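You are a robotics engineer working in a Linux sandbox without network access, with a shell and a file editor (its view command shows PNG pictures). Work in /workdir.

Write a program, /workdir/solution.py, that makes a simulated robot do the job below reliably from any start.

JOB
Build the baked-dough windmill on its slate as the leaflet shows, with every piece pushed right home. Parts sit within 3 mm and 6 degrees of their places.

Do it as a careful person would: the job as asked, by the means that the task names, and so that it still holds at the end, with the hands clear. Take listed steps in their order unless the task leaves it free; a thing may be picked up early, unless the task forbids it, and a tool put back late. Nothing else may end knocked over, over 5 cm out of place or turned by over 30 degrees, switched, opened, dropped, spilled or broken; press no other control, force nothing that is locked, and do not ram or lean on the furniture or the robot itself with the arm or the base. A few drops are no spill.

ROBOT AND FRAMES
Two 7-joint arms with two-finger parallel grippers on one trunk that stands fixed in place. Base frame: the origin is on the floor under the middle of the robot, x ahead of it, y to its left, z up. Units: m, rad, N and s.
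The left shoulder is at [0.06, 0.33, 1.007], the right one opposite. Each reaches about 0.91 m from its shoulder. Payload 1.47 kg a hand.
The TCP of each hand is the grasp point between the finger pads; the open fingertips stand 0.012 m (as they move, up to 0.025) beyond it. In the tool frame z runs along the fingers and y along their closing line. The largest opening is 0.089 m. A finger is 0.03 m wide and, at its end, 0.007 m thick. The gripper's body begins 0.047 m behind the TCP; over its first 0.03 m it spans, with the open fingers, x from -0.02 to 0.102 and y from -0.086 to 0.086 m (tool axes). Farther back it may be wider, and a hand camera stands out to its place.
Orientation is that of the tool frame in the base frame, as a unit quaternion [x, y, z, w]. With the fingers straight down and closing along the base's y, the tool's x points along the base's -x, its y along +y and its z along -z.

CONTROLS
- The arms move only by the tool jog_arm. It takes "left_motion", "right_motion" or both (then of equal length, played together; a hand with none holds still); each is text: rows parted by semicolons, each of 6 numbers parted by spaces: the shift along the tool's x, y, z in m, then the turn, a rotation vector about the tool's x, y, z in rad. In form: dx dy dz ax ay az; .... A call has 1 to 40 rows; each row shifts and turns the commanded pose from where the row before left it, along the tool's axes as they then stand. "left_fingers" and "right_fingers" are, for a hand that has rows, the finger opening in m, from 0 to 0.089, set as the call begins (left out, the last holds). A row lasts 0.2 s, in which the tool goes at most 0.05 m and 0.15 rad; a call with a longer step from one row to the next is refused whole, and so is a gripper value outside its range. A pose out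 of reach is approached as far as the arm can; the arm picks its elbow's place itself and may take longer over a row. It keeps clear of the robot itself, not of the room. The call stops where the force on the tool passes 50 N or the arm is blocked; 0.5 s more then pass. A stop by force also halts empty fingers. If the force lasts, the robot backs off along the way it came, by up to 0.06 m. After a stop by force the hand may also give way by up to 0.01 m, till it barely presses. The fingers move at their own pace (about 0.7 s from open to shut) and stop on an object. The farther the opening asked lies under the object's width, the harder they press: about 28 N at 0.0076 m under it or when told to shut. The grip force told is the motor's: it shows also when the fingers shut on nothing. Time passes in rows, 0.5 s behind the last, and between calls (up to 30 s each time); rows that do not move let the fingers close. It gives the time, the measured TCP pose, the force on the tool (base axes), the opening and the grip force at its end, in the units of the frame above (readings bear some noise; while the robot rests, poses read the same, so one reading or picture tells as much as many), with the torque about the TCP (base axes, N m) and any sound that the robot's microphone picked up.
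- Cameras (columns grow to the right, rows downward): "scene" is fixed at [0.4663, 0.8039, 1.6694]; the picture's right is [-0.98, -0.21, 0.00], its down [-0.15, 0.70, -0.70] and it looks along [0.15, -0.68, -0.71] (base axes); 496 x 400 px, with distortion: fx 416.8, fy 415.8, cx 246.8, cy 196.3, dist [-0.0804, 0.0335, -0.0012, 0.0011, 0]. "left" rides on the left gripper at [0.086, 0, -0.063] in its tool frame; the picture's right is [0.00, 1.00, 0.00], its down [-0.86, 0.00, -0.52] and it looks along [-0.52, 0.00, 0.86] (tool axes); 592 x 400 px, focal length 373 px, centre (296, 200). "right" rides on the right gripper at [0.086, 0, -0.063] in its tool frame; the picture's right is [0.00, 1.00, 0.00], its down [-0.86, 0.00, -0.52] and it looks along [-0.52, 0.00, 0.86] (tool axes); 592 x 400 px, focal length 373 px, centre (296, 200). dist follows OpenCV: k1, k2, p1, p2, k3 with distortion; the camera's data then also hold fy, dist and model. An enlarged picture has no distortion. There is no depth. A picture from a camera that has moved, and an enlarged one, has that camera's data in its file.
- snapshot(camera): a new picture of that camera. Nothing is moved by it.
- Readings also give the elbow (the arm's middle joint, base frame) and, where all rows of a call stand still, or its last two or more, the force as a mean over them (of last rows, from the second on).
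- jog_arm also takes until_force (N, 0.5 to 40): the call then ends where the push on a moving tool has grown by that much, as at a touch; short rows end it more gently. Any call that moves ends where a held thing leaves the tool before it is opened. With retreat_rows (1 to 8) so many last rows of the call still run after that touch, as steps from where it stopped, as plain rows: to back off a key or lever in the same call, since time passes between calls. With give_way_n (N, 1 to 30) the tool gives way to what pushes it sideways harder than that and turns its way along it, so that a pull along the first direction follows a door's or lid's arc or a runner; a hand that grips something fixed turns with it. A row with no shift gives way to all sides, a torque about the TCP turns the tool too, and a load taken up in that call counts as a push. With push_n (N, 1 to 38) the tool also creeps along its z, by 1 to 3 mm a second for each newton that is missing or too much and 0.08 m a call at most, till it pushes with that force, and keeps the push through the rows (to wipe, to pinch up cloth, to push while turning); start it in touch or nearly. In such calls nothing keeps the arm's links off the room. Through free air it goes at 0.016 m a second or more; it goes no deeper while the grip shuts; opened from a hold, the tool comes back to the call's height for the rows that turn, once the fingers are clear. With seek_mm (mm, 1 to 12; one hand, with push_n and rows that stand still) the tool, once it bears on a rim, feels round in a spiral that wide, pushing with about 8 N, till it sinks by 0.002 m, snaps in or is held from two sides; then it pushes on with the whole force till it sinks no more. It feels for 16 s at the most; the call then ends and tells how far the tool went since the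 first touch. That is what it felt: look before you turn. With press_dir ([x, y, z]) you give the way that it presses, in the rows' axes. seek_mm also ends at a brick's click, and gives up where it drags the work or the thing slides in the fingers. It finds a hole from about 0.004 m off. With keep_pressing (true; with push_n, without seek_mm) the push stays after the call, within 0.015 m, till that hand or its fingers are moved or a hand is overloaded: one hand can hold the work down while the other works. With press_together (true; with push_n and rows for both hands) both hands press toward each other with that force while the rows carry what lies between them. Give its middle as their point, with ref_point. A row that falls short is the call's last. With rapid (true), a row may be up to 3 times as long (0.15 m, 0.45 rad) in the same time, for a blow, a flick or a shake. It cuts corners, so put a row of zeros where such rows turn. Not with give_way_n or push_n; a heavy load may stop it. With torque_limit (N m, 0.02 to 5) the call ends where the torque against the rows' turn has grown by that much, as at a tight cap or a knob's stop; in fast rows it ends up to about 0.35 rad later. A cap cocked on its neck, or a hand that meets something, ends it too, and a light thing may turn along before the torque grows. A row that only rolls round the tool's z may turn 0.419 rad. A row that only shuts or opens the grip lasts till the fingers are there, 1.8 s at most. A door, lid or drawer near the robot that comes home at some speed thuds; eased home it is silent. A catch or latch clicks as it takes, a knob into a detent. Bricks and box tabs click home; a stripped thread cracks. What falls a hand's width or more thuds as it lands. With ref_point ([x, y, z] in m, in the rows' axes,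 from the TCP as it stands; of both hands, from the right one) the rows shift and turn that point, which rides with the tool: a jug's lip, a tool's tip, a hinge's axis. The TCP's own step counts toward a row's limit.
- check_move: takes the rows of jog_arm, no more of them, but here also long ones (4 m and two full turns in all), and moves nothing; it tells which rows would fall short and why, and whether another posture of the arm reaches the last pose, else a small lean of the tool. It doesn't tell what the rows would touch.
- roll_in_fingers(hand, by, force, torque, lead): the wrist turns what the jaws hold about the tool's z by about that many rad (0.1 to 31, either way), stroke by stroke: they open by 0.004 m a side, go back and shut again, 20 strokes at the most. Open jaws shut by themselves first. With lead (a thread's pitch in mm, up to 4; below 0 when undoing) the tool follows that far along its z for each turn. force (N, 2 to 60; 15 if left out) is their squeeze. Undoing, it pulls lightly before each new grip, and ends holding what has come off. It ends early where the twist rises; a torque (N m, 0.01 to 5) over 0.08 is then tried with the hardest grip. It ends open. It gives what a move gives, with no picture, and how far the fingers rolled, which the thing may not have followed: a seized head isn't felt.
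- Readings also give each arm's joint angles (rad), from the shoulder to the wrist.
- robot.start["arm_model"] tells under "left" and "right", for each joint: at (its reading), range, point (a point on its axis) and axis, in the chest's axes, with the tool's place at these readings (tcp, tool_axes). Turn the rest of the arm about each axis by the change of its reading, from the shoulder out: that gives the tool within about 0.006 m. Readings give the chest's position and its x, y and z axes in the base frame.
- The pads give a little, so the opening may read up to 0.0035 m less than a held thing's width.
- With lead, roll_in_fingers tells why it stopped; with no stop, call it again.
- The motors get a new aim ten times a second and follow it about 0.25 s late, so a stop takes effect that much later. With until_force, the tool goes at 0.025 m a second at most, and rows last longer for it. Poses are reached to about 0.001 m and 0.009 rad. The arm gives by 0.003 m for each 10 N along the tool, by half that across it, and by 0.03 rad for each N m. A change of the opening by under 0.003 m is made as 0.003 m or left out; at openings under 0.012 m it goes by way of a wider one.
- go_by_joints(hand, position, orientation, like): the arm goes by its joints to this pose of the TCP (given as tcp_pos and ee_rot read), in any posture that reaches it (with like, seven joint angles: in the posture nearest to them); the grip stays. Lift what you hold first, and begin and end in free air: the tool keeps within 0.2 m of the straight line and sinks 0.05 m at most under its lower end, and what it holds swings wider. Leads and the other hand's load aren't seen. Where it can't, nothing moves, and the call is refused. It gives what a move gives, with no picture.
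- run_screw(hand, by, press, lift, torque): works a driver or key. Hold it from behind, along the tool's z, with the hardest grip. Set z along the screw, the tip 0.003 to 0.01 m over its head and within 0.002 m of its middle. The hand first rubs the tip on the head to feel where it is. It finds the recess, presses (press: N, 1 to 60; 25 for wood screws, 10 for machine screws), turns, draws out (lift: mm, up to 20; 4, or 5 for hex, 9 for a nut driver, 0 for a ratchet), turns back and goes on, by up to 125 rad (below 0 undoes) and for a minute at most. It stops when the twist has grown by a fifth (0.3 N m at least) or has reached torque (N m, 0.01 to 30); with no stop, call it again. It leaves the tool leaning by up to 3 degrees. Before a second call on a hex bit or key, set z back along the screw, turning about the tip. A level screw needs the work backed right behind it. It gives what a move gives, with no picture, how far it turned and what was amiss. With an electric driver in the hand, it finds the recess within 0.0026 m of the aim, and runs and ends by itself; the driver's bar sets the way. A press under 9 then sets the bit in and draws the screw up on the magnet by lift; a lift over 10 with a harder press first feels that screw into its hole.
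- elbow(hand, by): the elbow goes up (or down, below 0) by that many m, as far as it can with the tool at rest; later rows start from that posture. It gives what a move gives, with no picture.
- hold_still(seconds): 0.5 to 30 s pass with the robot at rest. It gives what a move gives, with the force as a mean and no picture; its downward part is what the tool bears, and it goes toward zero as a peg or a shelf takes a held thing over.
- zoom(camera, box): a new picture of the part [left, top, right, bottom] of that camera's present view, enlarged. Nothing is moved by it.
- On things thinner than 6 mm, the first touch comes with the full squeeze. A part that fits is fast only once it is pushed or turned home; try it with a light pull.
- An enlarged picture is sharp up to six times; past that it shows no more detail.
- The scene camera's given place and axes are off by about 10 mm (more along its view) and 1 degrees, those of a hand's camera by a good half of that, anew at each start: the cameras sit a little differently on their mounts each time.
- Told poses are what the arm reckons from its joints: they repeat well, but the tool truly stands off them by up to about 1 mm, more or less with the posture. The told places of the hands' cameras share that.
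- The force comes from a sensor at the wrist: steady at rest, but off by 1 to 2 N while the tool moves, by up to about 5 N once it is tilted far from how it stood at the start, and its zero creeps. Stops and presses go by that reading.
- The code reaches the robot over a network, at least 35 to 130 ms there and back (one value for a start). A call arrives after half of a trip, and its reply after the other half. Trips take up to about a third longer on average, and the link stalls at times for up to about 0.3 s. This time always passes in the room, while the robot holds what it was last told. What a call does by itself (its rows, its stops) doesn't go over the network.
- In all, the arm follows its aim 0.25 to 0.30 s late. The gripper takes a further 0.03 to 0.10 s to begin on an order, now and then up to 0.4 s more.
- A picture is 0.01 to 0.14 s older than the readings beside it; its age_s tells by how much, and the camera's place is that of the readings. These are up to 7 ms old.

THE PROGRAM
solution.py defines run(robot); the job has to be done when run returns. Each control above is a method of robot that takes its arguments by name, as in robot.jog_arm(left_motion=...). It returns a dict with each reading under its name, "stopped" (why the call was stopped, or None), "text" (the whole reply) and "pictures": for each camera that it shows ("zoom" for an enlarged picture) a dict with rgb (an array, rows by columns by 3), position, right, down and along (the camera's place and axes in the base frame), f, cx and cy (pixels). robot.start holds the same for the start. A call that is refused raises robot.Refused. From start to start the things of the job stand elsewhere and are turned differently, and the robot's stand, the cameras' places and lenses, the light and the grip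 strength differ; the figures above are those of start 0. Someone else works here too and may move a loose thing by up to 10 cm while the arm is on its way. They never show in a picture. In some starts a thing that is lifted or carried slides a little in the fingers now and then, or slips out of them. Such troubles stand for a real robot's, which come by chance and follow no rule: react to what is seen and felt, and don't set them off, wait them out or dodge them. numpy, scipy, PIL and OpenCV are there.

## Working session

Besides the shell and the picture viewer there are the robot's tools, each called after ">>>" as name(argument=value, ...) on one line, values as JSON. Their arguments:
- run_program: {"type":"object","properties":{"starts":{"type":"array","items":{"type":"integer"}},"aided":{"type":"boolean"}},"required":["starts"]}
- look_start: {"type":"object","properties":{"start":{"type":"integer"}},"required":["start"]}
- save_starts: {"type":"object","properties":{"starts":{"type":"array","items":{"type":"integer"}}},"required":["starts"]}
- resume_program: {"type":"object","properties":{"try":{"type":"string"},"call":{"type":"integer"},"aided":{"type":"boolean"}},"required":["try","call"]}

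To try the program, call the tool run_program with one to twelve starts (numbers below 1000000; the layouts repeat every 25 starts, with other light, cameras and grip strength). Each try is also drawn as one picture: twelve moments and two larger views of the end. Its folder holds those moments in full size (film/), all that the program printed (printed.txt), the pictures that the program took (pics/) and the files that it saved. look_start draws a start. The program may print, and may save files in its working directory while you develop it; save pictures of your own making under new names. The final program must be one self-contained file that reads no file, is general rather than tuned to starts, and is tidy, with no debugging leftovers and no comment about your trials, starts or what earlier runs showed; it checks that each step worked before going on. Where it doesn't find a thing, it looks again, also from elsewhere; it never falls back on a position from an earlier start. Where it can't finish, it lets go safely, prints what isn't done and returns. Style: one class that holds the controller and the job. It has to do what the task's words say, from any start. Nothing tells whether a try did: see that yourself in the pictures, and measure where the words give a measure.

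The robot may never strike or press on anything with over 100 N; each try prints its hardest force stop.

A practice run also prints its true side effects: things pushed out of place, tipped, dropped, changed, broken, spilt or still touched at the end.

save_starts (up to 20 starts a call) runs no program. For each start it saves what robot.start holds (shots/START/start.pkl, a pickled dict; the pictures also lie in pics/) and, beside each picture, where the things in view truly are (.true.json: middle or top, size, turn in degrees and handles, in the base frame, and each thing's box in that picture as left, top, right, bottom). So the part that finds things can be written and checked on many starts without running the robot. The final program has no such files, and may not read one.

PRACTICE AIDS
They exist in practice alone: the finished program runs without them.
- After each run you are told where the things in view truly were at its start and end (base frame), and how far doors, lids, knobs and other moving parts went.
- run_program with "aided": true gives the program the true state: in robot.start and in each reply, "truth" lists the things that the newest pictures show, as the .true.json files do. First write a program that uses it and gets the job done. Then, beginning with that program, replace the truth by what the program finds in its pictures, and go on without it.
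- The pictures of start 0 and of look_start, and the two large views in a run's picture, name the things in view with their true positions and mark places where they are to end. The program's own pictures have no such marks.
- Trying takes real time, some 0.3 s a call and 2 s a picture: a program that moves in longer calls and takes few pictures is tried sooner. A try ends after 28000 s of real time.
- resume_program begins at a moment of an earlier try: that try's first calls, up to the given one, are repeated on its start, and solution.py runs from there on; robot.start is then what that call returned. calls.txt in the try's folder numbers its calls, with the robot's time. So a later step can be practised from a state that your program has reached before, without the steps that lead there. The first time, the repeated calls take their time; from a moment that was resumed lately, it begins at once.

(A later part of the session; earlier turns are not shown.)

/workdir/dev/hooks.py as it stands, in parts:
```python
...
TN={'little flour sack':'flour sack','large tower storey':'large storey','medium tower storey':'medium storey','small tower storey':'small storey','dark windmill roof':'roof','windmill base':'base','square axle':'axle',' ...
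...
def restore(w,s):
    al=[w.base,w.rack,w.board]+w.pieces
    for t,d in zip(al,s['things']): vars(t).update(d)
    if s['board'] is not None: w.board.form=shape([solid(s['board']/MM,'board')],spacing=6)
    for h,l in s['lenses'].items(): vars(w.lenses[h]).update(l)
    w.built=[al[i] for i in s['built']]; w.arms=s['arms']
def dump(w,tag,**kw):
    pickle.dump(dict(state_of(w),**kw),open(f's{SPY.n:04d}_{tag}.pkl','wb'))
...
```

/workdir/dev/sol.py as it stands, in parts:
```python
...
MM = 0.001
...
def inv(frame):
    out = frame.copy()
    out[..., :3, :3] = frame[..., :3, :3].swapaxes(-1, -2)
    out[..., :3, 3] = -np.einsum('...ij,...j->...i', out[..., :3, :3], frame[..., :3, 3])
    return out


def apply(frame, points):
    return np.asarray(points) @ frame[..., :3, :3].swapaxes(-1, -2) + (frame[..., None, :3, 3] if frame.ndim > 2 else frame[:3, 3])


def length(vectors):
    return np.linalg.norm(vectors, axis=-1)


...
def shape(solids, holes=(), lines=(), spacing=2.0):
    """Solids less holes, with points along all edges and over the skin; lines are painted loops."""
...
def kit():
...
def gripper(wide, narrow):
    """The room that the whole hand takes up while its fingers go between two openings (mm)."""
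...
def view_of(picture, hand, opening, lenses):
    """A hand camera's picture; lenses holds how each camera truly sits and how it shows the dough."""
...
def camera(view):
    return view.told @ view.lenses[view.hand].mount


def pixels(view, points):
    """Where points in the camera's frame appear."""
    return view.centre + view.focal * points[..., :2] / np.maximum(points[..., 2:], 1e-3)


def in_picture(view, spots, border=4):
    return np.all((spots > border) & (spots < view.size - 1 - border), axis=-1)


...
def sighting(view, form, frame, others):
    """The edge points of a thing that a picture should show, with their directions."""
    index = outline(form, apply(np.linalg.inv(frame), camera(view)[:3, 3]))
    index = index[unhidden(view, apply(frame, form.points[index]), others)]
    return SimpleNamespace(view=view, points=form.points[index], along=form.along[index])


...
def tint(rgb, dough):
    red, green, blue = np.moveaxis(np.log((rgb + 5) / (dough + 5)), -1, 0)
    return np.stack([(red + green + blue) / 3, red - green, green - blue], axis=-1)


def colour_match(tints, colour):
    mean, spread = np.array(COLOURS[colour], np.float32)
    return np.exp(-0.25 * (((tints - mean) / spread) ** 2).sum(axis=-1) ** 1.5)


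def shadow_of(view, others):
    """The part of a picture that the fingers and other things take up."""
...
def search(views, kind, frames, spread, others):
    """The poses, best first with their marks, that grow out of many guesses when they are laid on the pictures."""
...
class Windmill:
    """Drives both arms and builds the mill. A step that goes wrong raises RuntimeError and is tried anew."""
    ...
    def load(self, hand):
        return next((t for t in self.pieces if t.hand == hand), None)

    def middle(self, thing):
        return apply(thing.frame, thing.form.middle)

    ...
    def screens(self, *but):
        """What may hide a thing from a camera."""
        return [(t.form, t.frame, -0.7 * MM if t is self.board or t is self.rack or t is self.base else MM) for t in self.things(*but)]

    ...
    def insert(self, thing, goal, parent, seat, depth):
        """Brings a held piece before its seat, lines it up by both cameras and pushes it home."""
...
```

```bash
cd /workdir; ls runs | grep 017; cat runs/017_start100/log.txt | cut -c1-170; tail -4 runs/017_start120/log.txt | cut -c1-170; cat runs/017_start120/printed.txt | tail; for s in 105 110; do ls runs/017_start$s; tail -3 runs/017_start$s/log.txt; done; free -m
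```

```text
017_start100
017_start103
017_start105
017_start106
017_start107
017_start110
017_start111
017_start113
017_start114
017_start117
017_start120
017_start123
   5    16s  base [ 0.76 -0.09  0.77] truth-err [ 2.33 -5.23  0.  ] yaw -90.1/-90.0 tilt 0.0/0 [4.1s]
  11    37s  calibrated left [-4.14  5.75 -6.78] [6.71 3.65 1.8 ] [139.47  82.72  49.06] truth-err [ 1.17 -2.21  1.74] yaw -90.2/-90.0 tilt 0.0/0 [1.6s]
  29    82s  calibrated right [ -4.68   4.26 -12.04] [1.04 9.72 2.41] [120.34  71.45  41.85] truth-err [ 0.28 -0.58  1.58] yaw -90.1/-90.0 tilt 0.0/0 [1.6s]
  41   111s  hunt gallery deck 0.72 [ 700.68 -300.9   765.65] truth-err [ 0.68 -0.9   0.65] yaw -0.1/-90.0 tilt 0.4/0 [4.7s]
  41   111s  hunt dark sail 0.64 [823.74 207.09 757.98]  [5.6s]
  41   111s  hunt roof 0.69 [ 574.96 -239.95  776.15] truth-err [-0.04 -0.95  0.15] yaw 0.2/0.0 tilt 0.8/0 [3.1s]
  41   111s  hunt large storey 0.7 [ 720.6  -436.44  772.94] truth-err [ 0.6  -1.44  0.94] yaw 0.0/-90.0 tilt 0.4/0 [24.6s]
  41   111s  hunt medium storey 0.71 [ 604.95 -446.08  772.54] truth-err [-0.05 -1.08  0.54] yaw 89.8/-90.0 tilt 0.5/0 [3.0s]
  41   111s  hunt small storey 0.74 [ 575.17 -352.77  772.59] truth-err [ 0.17 -0.77  0.59] yaw 0.2/-90.0 tilt 0.3/0 [3.0s]
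  41   111s  hunt light sail 0.64 [ 804.69 -396.34  757.32]  [11.0s]
  41   111s  hunt door wall 0.52 [624.76 263.23 787.87] truth-err [52.76 -1.77  0.87] yaw 90.0/-90.0 tilt 0.1/0 [3.6s]
  41   111s  hunt two-window wall 0.45 [572.37 261.54 786.57] truth-err [-51.63  -3.46  -0.43] yaw 90.1/-90.0 tilt 0.7/0 [3.8s]
  41   111s  hunt one-window wall 0.53 [676.85 263.03 788.  ] truth-err [ 0.85 -1.97  1.  ] yaw 89.8/-90.0 tilt 0.4/0 [3.6s]
  41   111s  hunt one-window wall 0.53 [729.02 262.6  788.2 ] truth-err [ 1.02 -2.4   1.2 ] yaw 89.4/-90.0 tilt 0.4/0 [3.2s]
  41   111s  hunt picket fence 0.44 [625.01 153.77 779.72] truth-err [ 1.01 -1.23  1.72] yaw 90.5/-90.0 tilt 0.7/0 [8.6s]
  41   111s  hunt picket fence 0.39 [676.85 152.92 780.01] truth-err [ 0.85 -2.08  2.01] yaw 90.1/-90.0 tilt 0.1/0 [7.9s]
  41   111s  hunt wheat sheaf 0.46 [729.   125.12 793.91] truth-err [ 1.   -2.88  1.91] yaw -8.5/-90.0 tilt 0.8/0 [3.5s]
  41   111s  hunt axle 0.43 [ 585.52 -138.4   760.84]  [3.6s]
  41   111s  hunt hub cap 0.61 [584.82 -22.36 759.11]  [4.1s]
  41   111s  hunt flour sack 0.58 [633.56 -29.32 775.64] truth-err [ 0.56 -1.32  2.64] yaw 10.2/170.0 tilt 1.0/0 [3.4s]
  41   111s  hunt flour sack 0.52 [582.75  55.3  775.71] truth-err [ 0.75 -1.7   2.71] yaw 4.5/-37.0 tilt 0.4/0 [3.1s]
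  41   111s  hunt finial 0.43 [728.73 181.2  775.94]  [3.7s]
  41   111s  hunt doorstep 0.35 [560.02 174.48 766.18] truth-err [  39.02 -191.52   16.18] yaw 89.4/-7.0 tilt 4.4/90 [13.7s]
  41   111s  ==== MOUNT two-window wall real 1104
  41   111s  END 0 real 1104
  41   109s  hunt roof 0.74 [424.47 -37.99 775.77] truth-err [-0.53  1.01 -0.23] yaw -0.1/0.0 tilt 0.5/0 [3.3s]
  41   109s  hunt large storey 0.73 [ 569.6  -233.49  771.95] truth-err [-0.4   1.51 -0.05] yaw 0.1/-90.0 tilt 0.3/0 [3.0s]
  41   109s  hunt medium storey 0.77 [ 454.55 -243.67  772.28] truth-err [-0.45  1.33  0.28] yaw -0.4/-90.0 tilt 0.5/0 [2.9s]
  41   109s  hunt small storey 0.68 [ 412.47 -162.77  772.54] truth-err [-0.53  1.23  0.54] yaw 17.6/-72.0 tilt 0.4/0 [2.8s]
log.txt
pics
printed.txt
s0005_cal.pkl
s0023_cal.pkl
s0041_survey.pkl
solution.py
  41   113s  hunt picket fence 0.42 [524.33 217.76 778.25] truth-err [ 0.33 12.76  0.25] yaw 89.8/-90.0 tilt 0.6/0 [9.1s]
  41   113s  hunt picket fence 0.37 [524.36 205.47 778.16] truth-err [0.36 0.47 0.16] yaw 90.0/-90.0 tilt 0.7/0 [8.3s]
  41   113s  hunt wheat sheaf 0.42 [628.18 177.66 792.64] truth-err [ 0.18 -0.34  0.64] yaw 3.9/-90.0 tilt 0.3/0 [3.6s]
log.txt
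pics
printed.txt
s0005_cal.pkl
s0023_cal.pkl
s0041_survey.pkl
solution.py
  41   115s  hunt picket fence 0.56 [573.55 305.81 778.09] truth-err [-0.45  0.81  0.09] yaw 89.9/-90.0 tilt 0.4/0 [8.1s]
  41   115s  hunt picket fence 0.39 [476.52 278.87 758.77] truth-err [-97.48 -26.13 -19.23] yaw 89.7/-90.0 tilt 3.5/0 [7.5s]
  41   115s  hunt wheat sheaf 0.46 [677.69 278.33 792.49] truth-err [-0.31  0.33  0.49] yaw 2.6/-90.0 tilt 0.7/0 [3.4s]
               total        used        free      shared  buff/cache   available
Mem:            3984         363        3609          13         232        3621
Swap:              0           0           0
```

```bash
cd /workdir
cat > dev/r.py <<'E'
# replay helpers
import sys,pickle,time,json,glob; sys.path.insert(0,'dev')
from sol import *
from PIL import Image
exec(open('dev/hooks.py').read().split("def dump(")[0])
class Dummy:
    class Refused(Exception): pass
    start=pickle.load(open('shots/1/start.pkl','rb'))
_K=kit()
import sol; sol.kit=lambda:_K
def world(path):
    s=pickle.load(open(path,'rb')); w=Windmill(Dummy); restore(w,s); w.now=s['now']; d=path.rsplit('/',1)[0]
    V=[]
    for i in s.get('views',[]):
        f=glob.glob(f"{d}/pics/{i['n']:03d}_*.png")[0]; p=json.load(open(f[:-3]+'json')); p['rgb']=np.array(Image.open(f).convert('RGB'))
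        v=view_of(p,i['hand'],i['opening'],w.lenses); v.screens.append((gripper(*[round(i['oo']/MM)]*2),i['other'],2*MM)); v.rgb=p['rgb']; V.append(v)
    w.all=[w.base,w.rack,w.board]+w.pieces
    return w,V,s
def draw(v,items,scale=1.5,crop=None,gamma=0.75,colour=(0,255,255)):
    im=cv2.resize((255*(v.rgb/255.)**gamma).astype(np.uint8),None,fx=scale,fy=scale,interpolation=cv2.INTER_CUBIC); allp=[]
    for form,frame,others in items:
        s=sighting(v,form,frame,others)
        if not len(s.points): continue
        uv=pixels(v,apply(inv(camera(v))@frame,s.points)); allp.append(uv)
        for u in uv: cv2.circle(im,tuple(np.round(((u+.5)*scale-.5)*16).astype(int)),11,colour,-1,cv2.LINE_AA,4)
    if crop and allp:
        c=(np.vstack(allp).min(0)+np.vstack(allp).max(0))/2*scale; im=cv2.getRectSubPix(im,crop,tuple(map(float,c)))
    elif crop: im=np.zeros((crop[1],crop[0],3),np.uint8)
    return im
def sheet(ims,cols,name='dev/v.png'):
    ims=[cv2.resize(i,ims[0].shape[1::-1]) for i in ims]; ims=list(ims)+[np.zeros_like(ims[0])]*(-len(ims)%cols)
    cv2.imwrite(name,np.vstack([np.hstack(ims[i:i+cols]) for i in range(0,len(ims),cols)])[...,::-1])
def terr(w,t,T):
    c=[(length(w.middle(t)-x['centre']),x) for x in T or [] if TN.get(x['name'],x['name'])==t.name]
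    return min(c,key=lambda a:a[0]) if c else (None,None)
E
python - <<'E'
import re,glob
for f in sorted(glob.glob('runs/017_*/log.txt')):
    o=[]
    for l in open(f):
        m=re.search(r'hunt (.*?) ([\d.]+) \[.*?\] (truth-err \[(.*?)\])?',l)
        if m:
            e=max(abs(float(x)) for x in m[4].split()) if m[4] else 0
            if e>4 or float(m[2])<.4: o.append(f'{m[1]} {m[2]} e{e:.0f}')
        if '!!' in l: o.append(l)
    print(f[9:17],o)
E
cat > dev/s1.py <<'E'
from r import *
w,V,s=world(f'runs/017_start{sys.argv[1]}/s0041_survey.pkl')
print(((w.rack.frame-w.base.frame)[:3,3]*1000).round(1))
sheet([draw(v,[(t.form,t.frame,v.screens) for t in (w.rack,w.board)],0.85) for v in V],3)
E
python dev/s1.py 100
```

```text
start100 ['door wall 0.52 e53', 'two-window wall 0.45 e52', 'picket fence 0.39 e2', 'doorstep 0.35 e192']
start103 ['door wall 0.48 e53', 'two-window wall 0.46 e51', 'picket fence 0.36 e1', 'axle 0.36 e0', 'doorstep 0.55 e9']
start105 ['picket fence 0.42 e13', 'picket fence 0.37 e0']
start106 ['door wall 0.53 e51', 'two-window wall 0.52 e52', 'picket fence 0.51 e12', 'axle 0.36 e0', 'finial 0.38 e0', 'doorstep 0.54 e4']
start107 ['one-window wall 0.62 e51', 'picket fence 0.46 e10', 'doorstep 0.32 e238']
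start110 ['door wall 0.51 e51', 'two-window wall 0.5 e53', 'picket fence 0.39 e97']
start111 []
start113 ['finial 0.02 e0', 'doorstep 0.4 e114']
start114 ['door wall 0.52 e52', 'two-window wall 0.44 e52', 'picket fence 0.37 e1', 'doorstep 0.33 e218']
start117 ['picket fence 0.33 e1', 'picket fence 0.29 e1', 'wheat sheaf 0.38 e1']
start120 []
start123 ['door wall 0.5 e52', 'two-window wall 0.47 e52', 'doorstep 0.32 e116']Traceback (most recent call last):
  File "/workdir/dev/s1.py", line 2, in <module>
    w,V,s=world(f'runs/017_start{sys.argv[1]}/s0041_survey.pkl')
          ~~~~~^^^^^^^^^^^^^^^^^^^^^^^^^^^^^^^^^^^^^^^^^^^^^^^^^
  File "/workdir/dev/r.py", line 15, in world
    f=glob.glob(f"{d}/pics/{i['n']:03d}_*.png")[0]; p=json.load(open(f[:-3]+'json')); p['rgb']=np.array(Image.open(f).convert('RGB'))
      ~~~~~~~~~~~~~~~~~~~~~~~~~~~~~~~~~~~~~~~~~^^^
IndexError: list index out of range
```

View /workdir/dev/v.png

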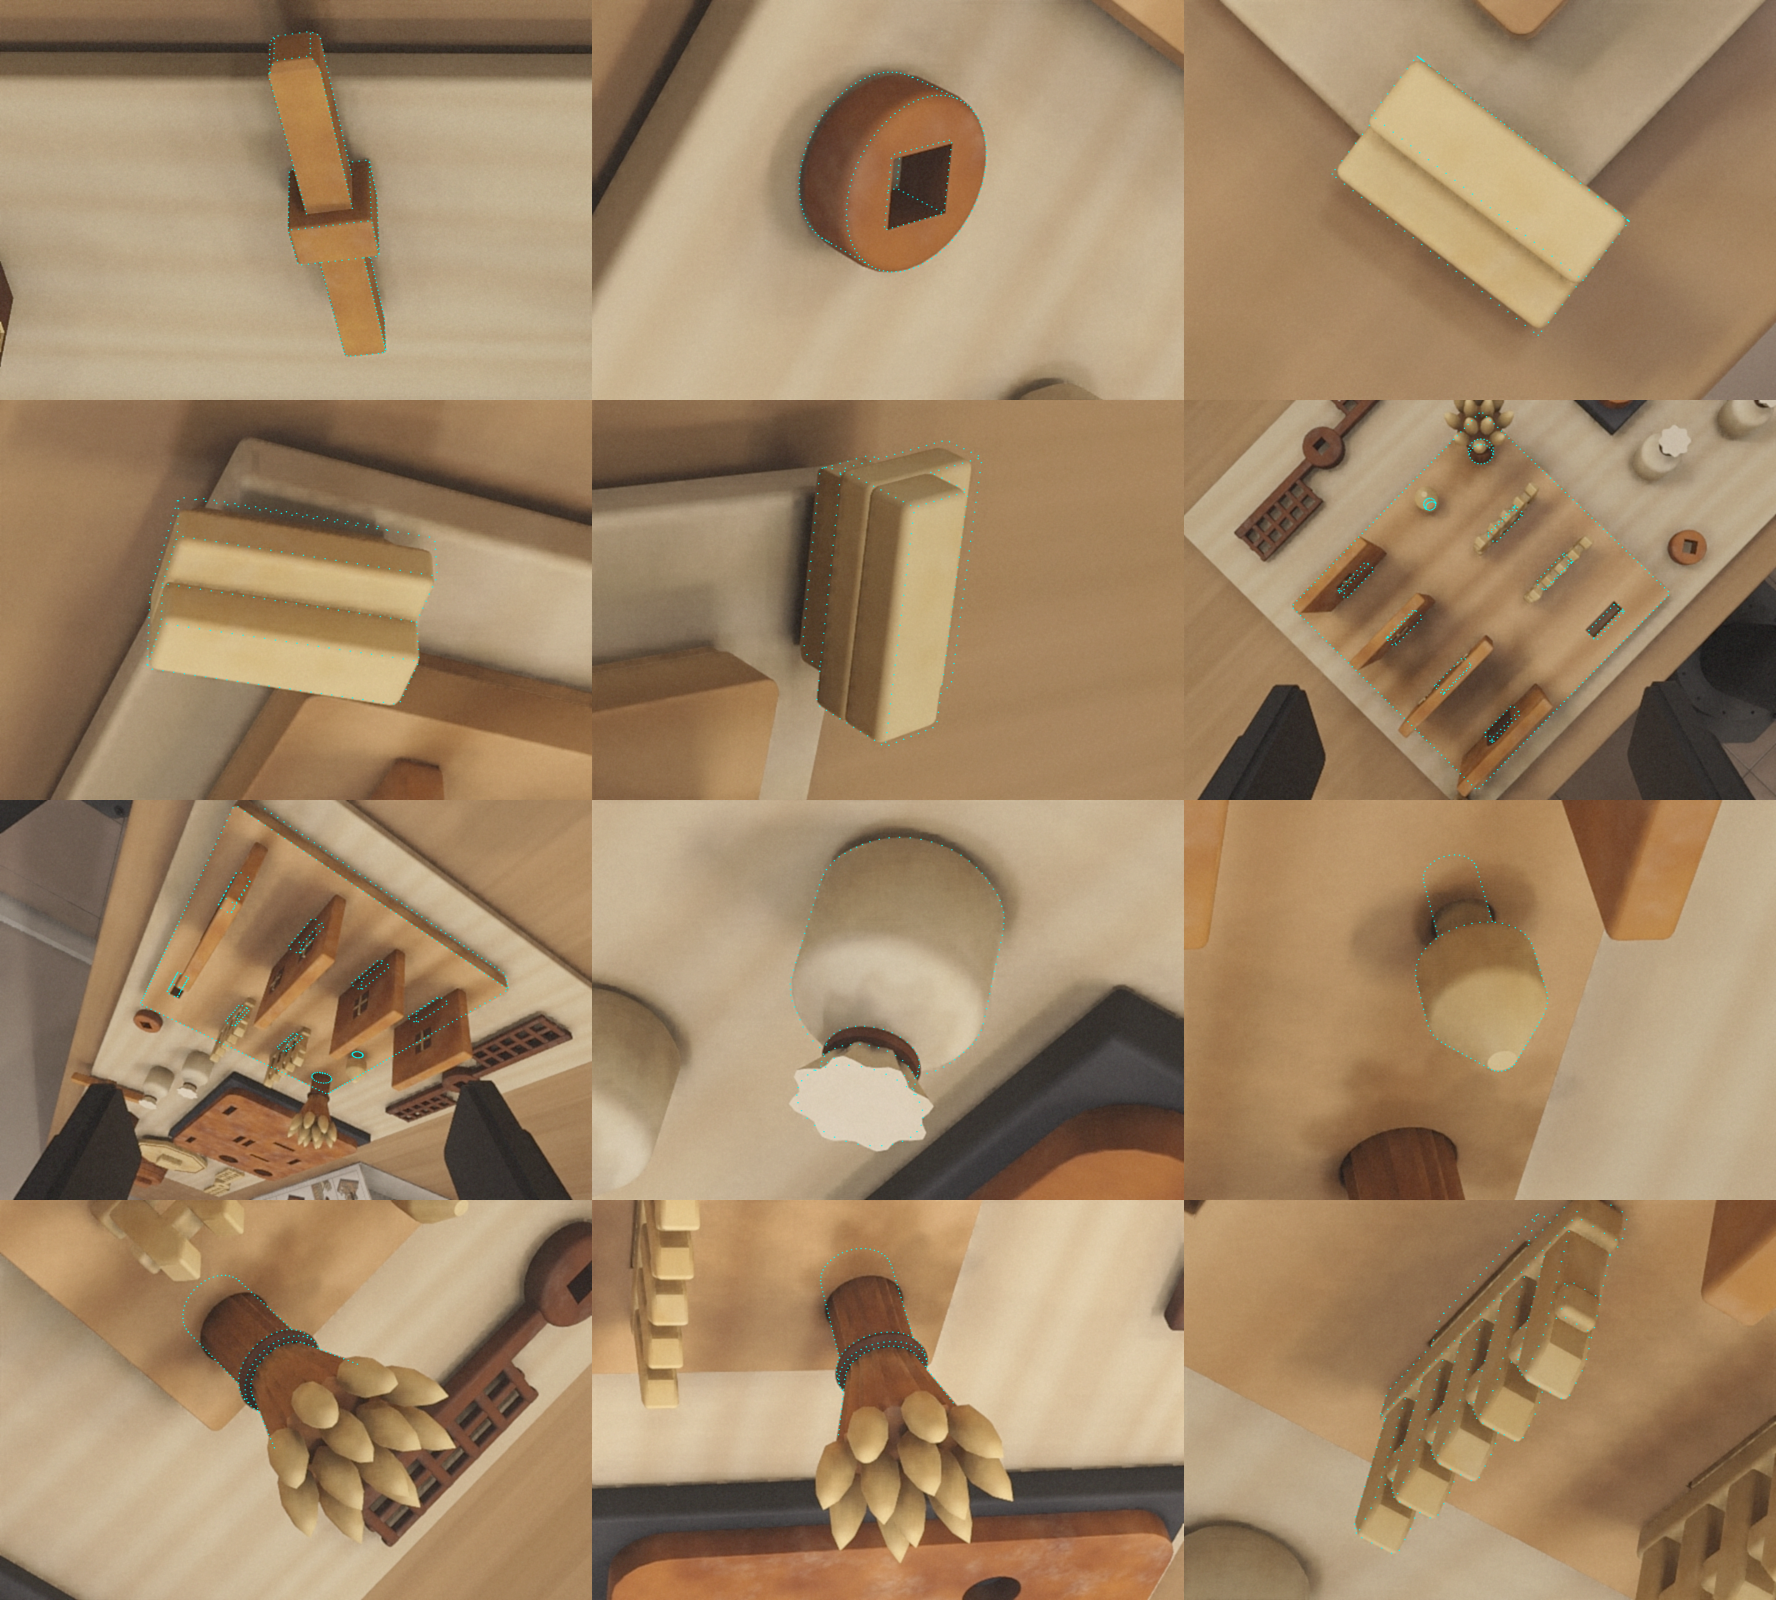

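```bash
cd /workdir && ls runs/017_start100/pics | grep png | tr '\n' ' '; sed -n 1,12p runs/017_start100/calls.txt; python -c "
import sys; sys.path.insert(0,'dev'); import pickle
s=pickle.load(open('runs/017_start100/s0041_survey.pkl','rb')); print([i['n'] for i in s['views']])"
```

```text
000_left.png 000_right.png 000_scene.png 006_left.png 010_left.png 012_left.png 015_left.png 018_left.png 020_left.png 023_left.png 025_left.png 028_left.png 034_right.png 036_right.png 039_right.png 042_right.png 044_right.png 047_right.png 049_right.png 052_right.png 1 4.6 s go_by_joints
2 8.0 s go_by_joints
3 13.8 s jog_arm
4 13.9 s snapshot
5 15.9 s go_by_joints
6 27.6 s jog_arm
7 27.7 s snapshot
8 32.2 s jog_arm
9 32.3 s snapshot
10 36.9 s jog_arm
11 36.9 s snapshot
12 43.1 s jog_arm
[9, 13, 15, 17, 19, 21, 27, 31, 33, 35, 37, 39]
```

```bash
cd /workdir && python - <<'E'
s=open('dev/r.py').read()
s=s.replace("""    V=[]
""","""    V=[]; calls=[int(l.split()[0]) for l in open(d+'/calls.txt') if l.split()[-1] in('snapshot','zoom')] if glob.glob(d+'/calls.txt') else [4,7,9,11,13,15,17,19,21,25,27,29,31,33,35,37,39]
    files=sorted((f for f in glob.glob(d+'/pics/*.png') if '/000_' not in f),key=lambda f:int(f.rsplit('/',1)[1].split('_')[0])); files=dict(zip(calls[::-1],files[::-1]))
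""").replace("""f=glob.glob(f"{d}/pics/{i['n']:03d}_*.png")[0];""","f=files[i['n']];")
open('dev/r.py','w').write(s)
E
python dev/s1.py 100; ls runs/017_start105/pics | grep -c png
```

```text
[-109.8  289.5   -8.9]
20
```

View /workdir/dev/v.png

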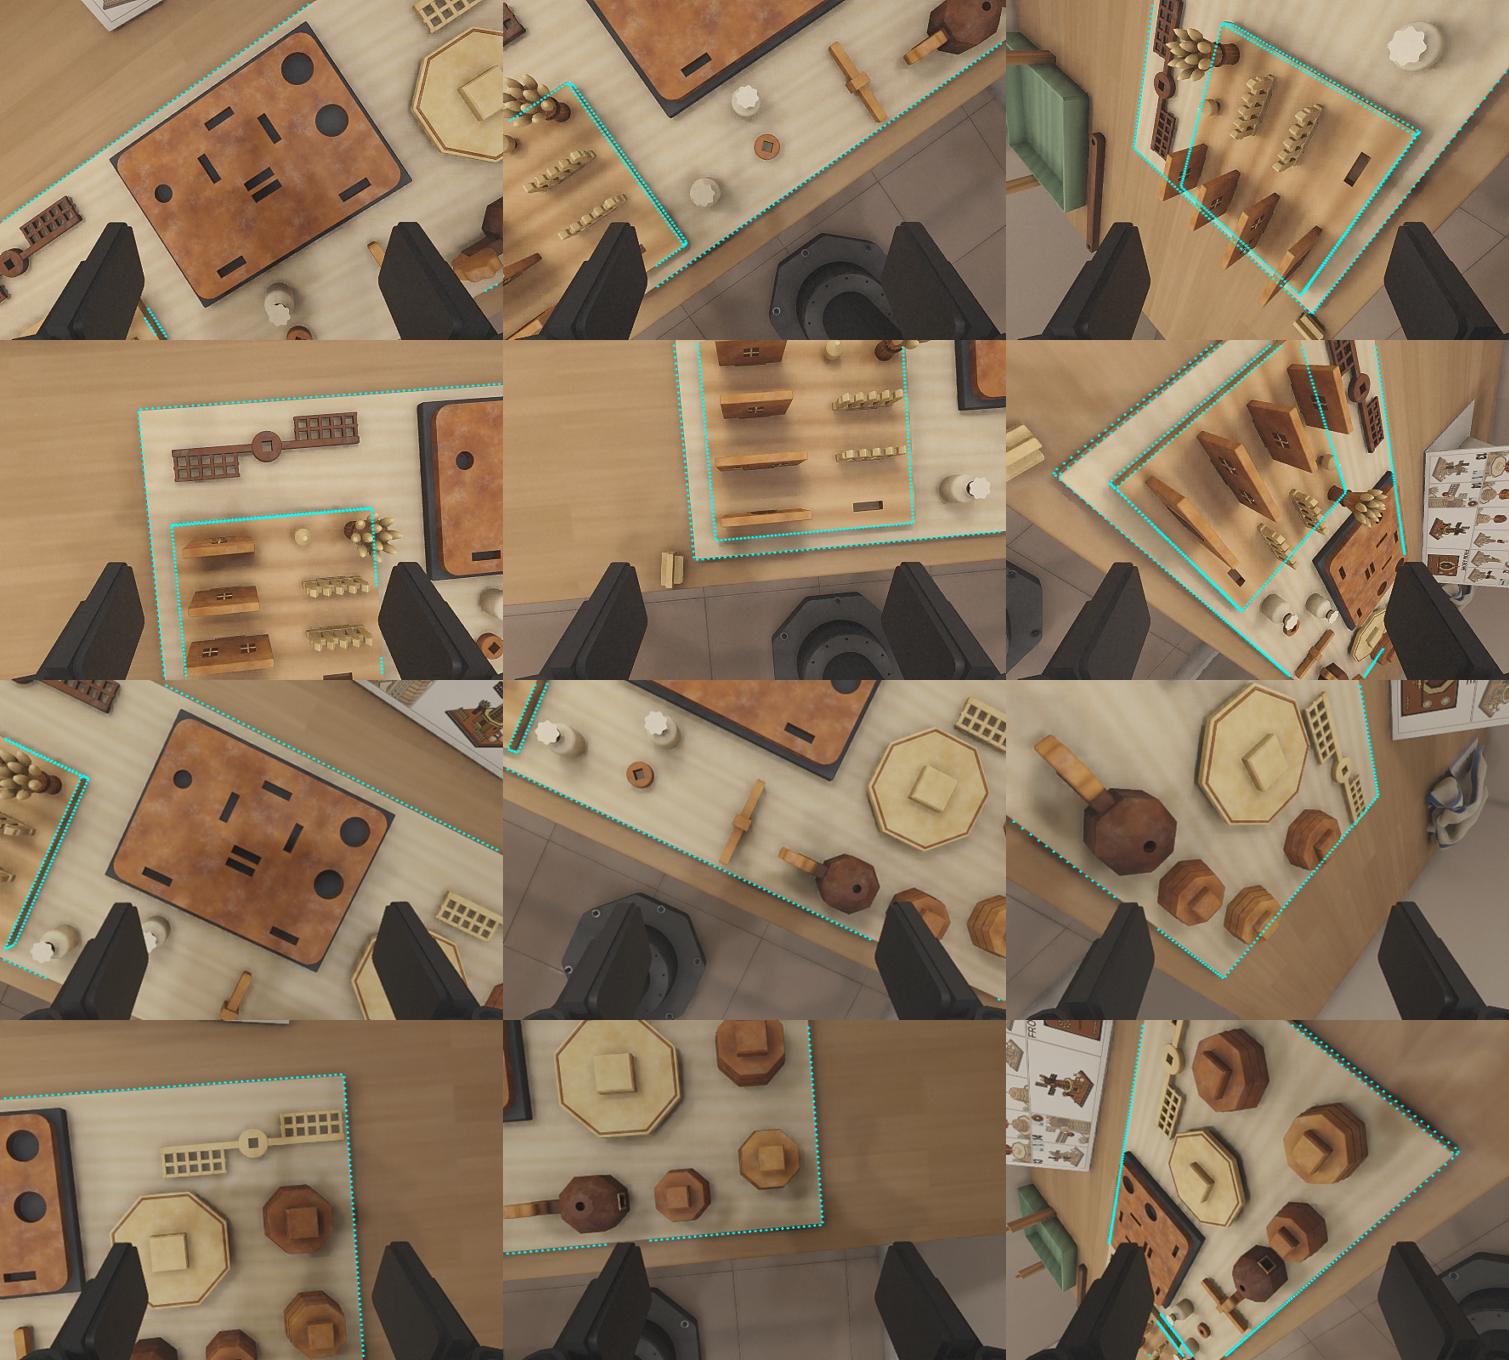

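```bash
cd /workdir && cat > dev/s2.py <<'E'
from r import *
ims=[]
for st in (100,107,113,114,123,105,110,111,117,120):
    w,V,s=world(f'runs/017_start{st}/s0041_survey.pkl'); T=s['truth0']
    x=[t for t in T if t['name']=='doorstep']
    if not x: print(st,'no truth'); continue
    c=np.array(x[0]['centre']); row=[]
    for v in V:
        uv=pixels(v,apply(inv(camera(v)),c[None]))
        if in_picture(v,uv,5)[0] and not shadow_of(v,[])[int(uv[0,1]),int(uv[0,0])] and len(row)<3:
            rgb=cv2.getRectSubPix(v.rgb,(80,80),tuple(map(float,uv[0]))); t=tint(cv2.getRectSubPix(v.image,(80,80),tuple(map(float,uv[0]))),v.lenses[v.hand].dough)
            g=np.uint8(255*np.dstack([colour_match(t,'wood'),colour_match(t,'gold'),colour_match(t,'board')])); row.append(np.hstack([rgb,g]))
    print(st,x[0]['centre'],x[0]['tilt'],len(row))
    ims.append(cv2.resize(np.hstack(row+[np.zeros((80,160,3),np.uint8)]*(3-len(row))),None,fx=1.7,fy=1.7))
sheet(ims,2)
E
python dev/s2.py
```

```text
100 [0.521, 0.366, 0.75] 90 2
107 [0.404, 0.367, 0.75] 90 1
113 [0.467, 0.389, 0.763] 0 3
114 [0.501, 0.133, 0.75] 90 3
123 [0.411, 0.281, 0.758] 90 3
105 [0.437, 0.426, 0.75] 90 3
110 [0.465, 0.27, 0.75] 90 3
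111 [0.417, 0.447, 0.75] 90 3
117 [0.452, 0.254, 0.75] 90 2
120 [0.359, 0.228, 0.757] 66 3
```

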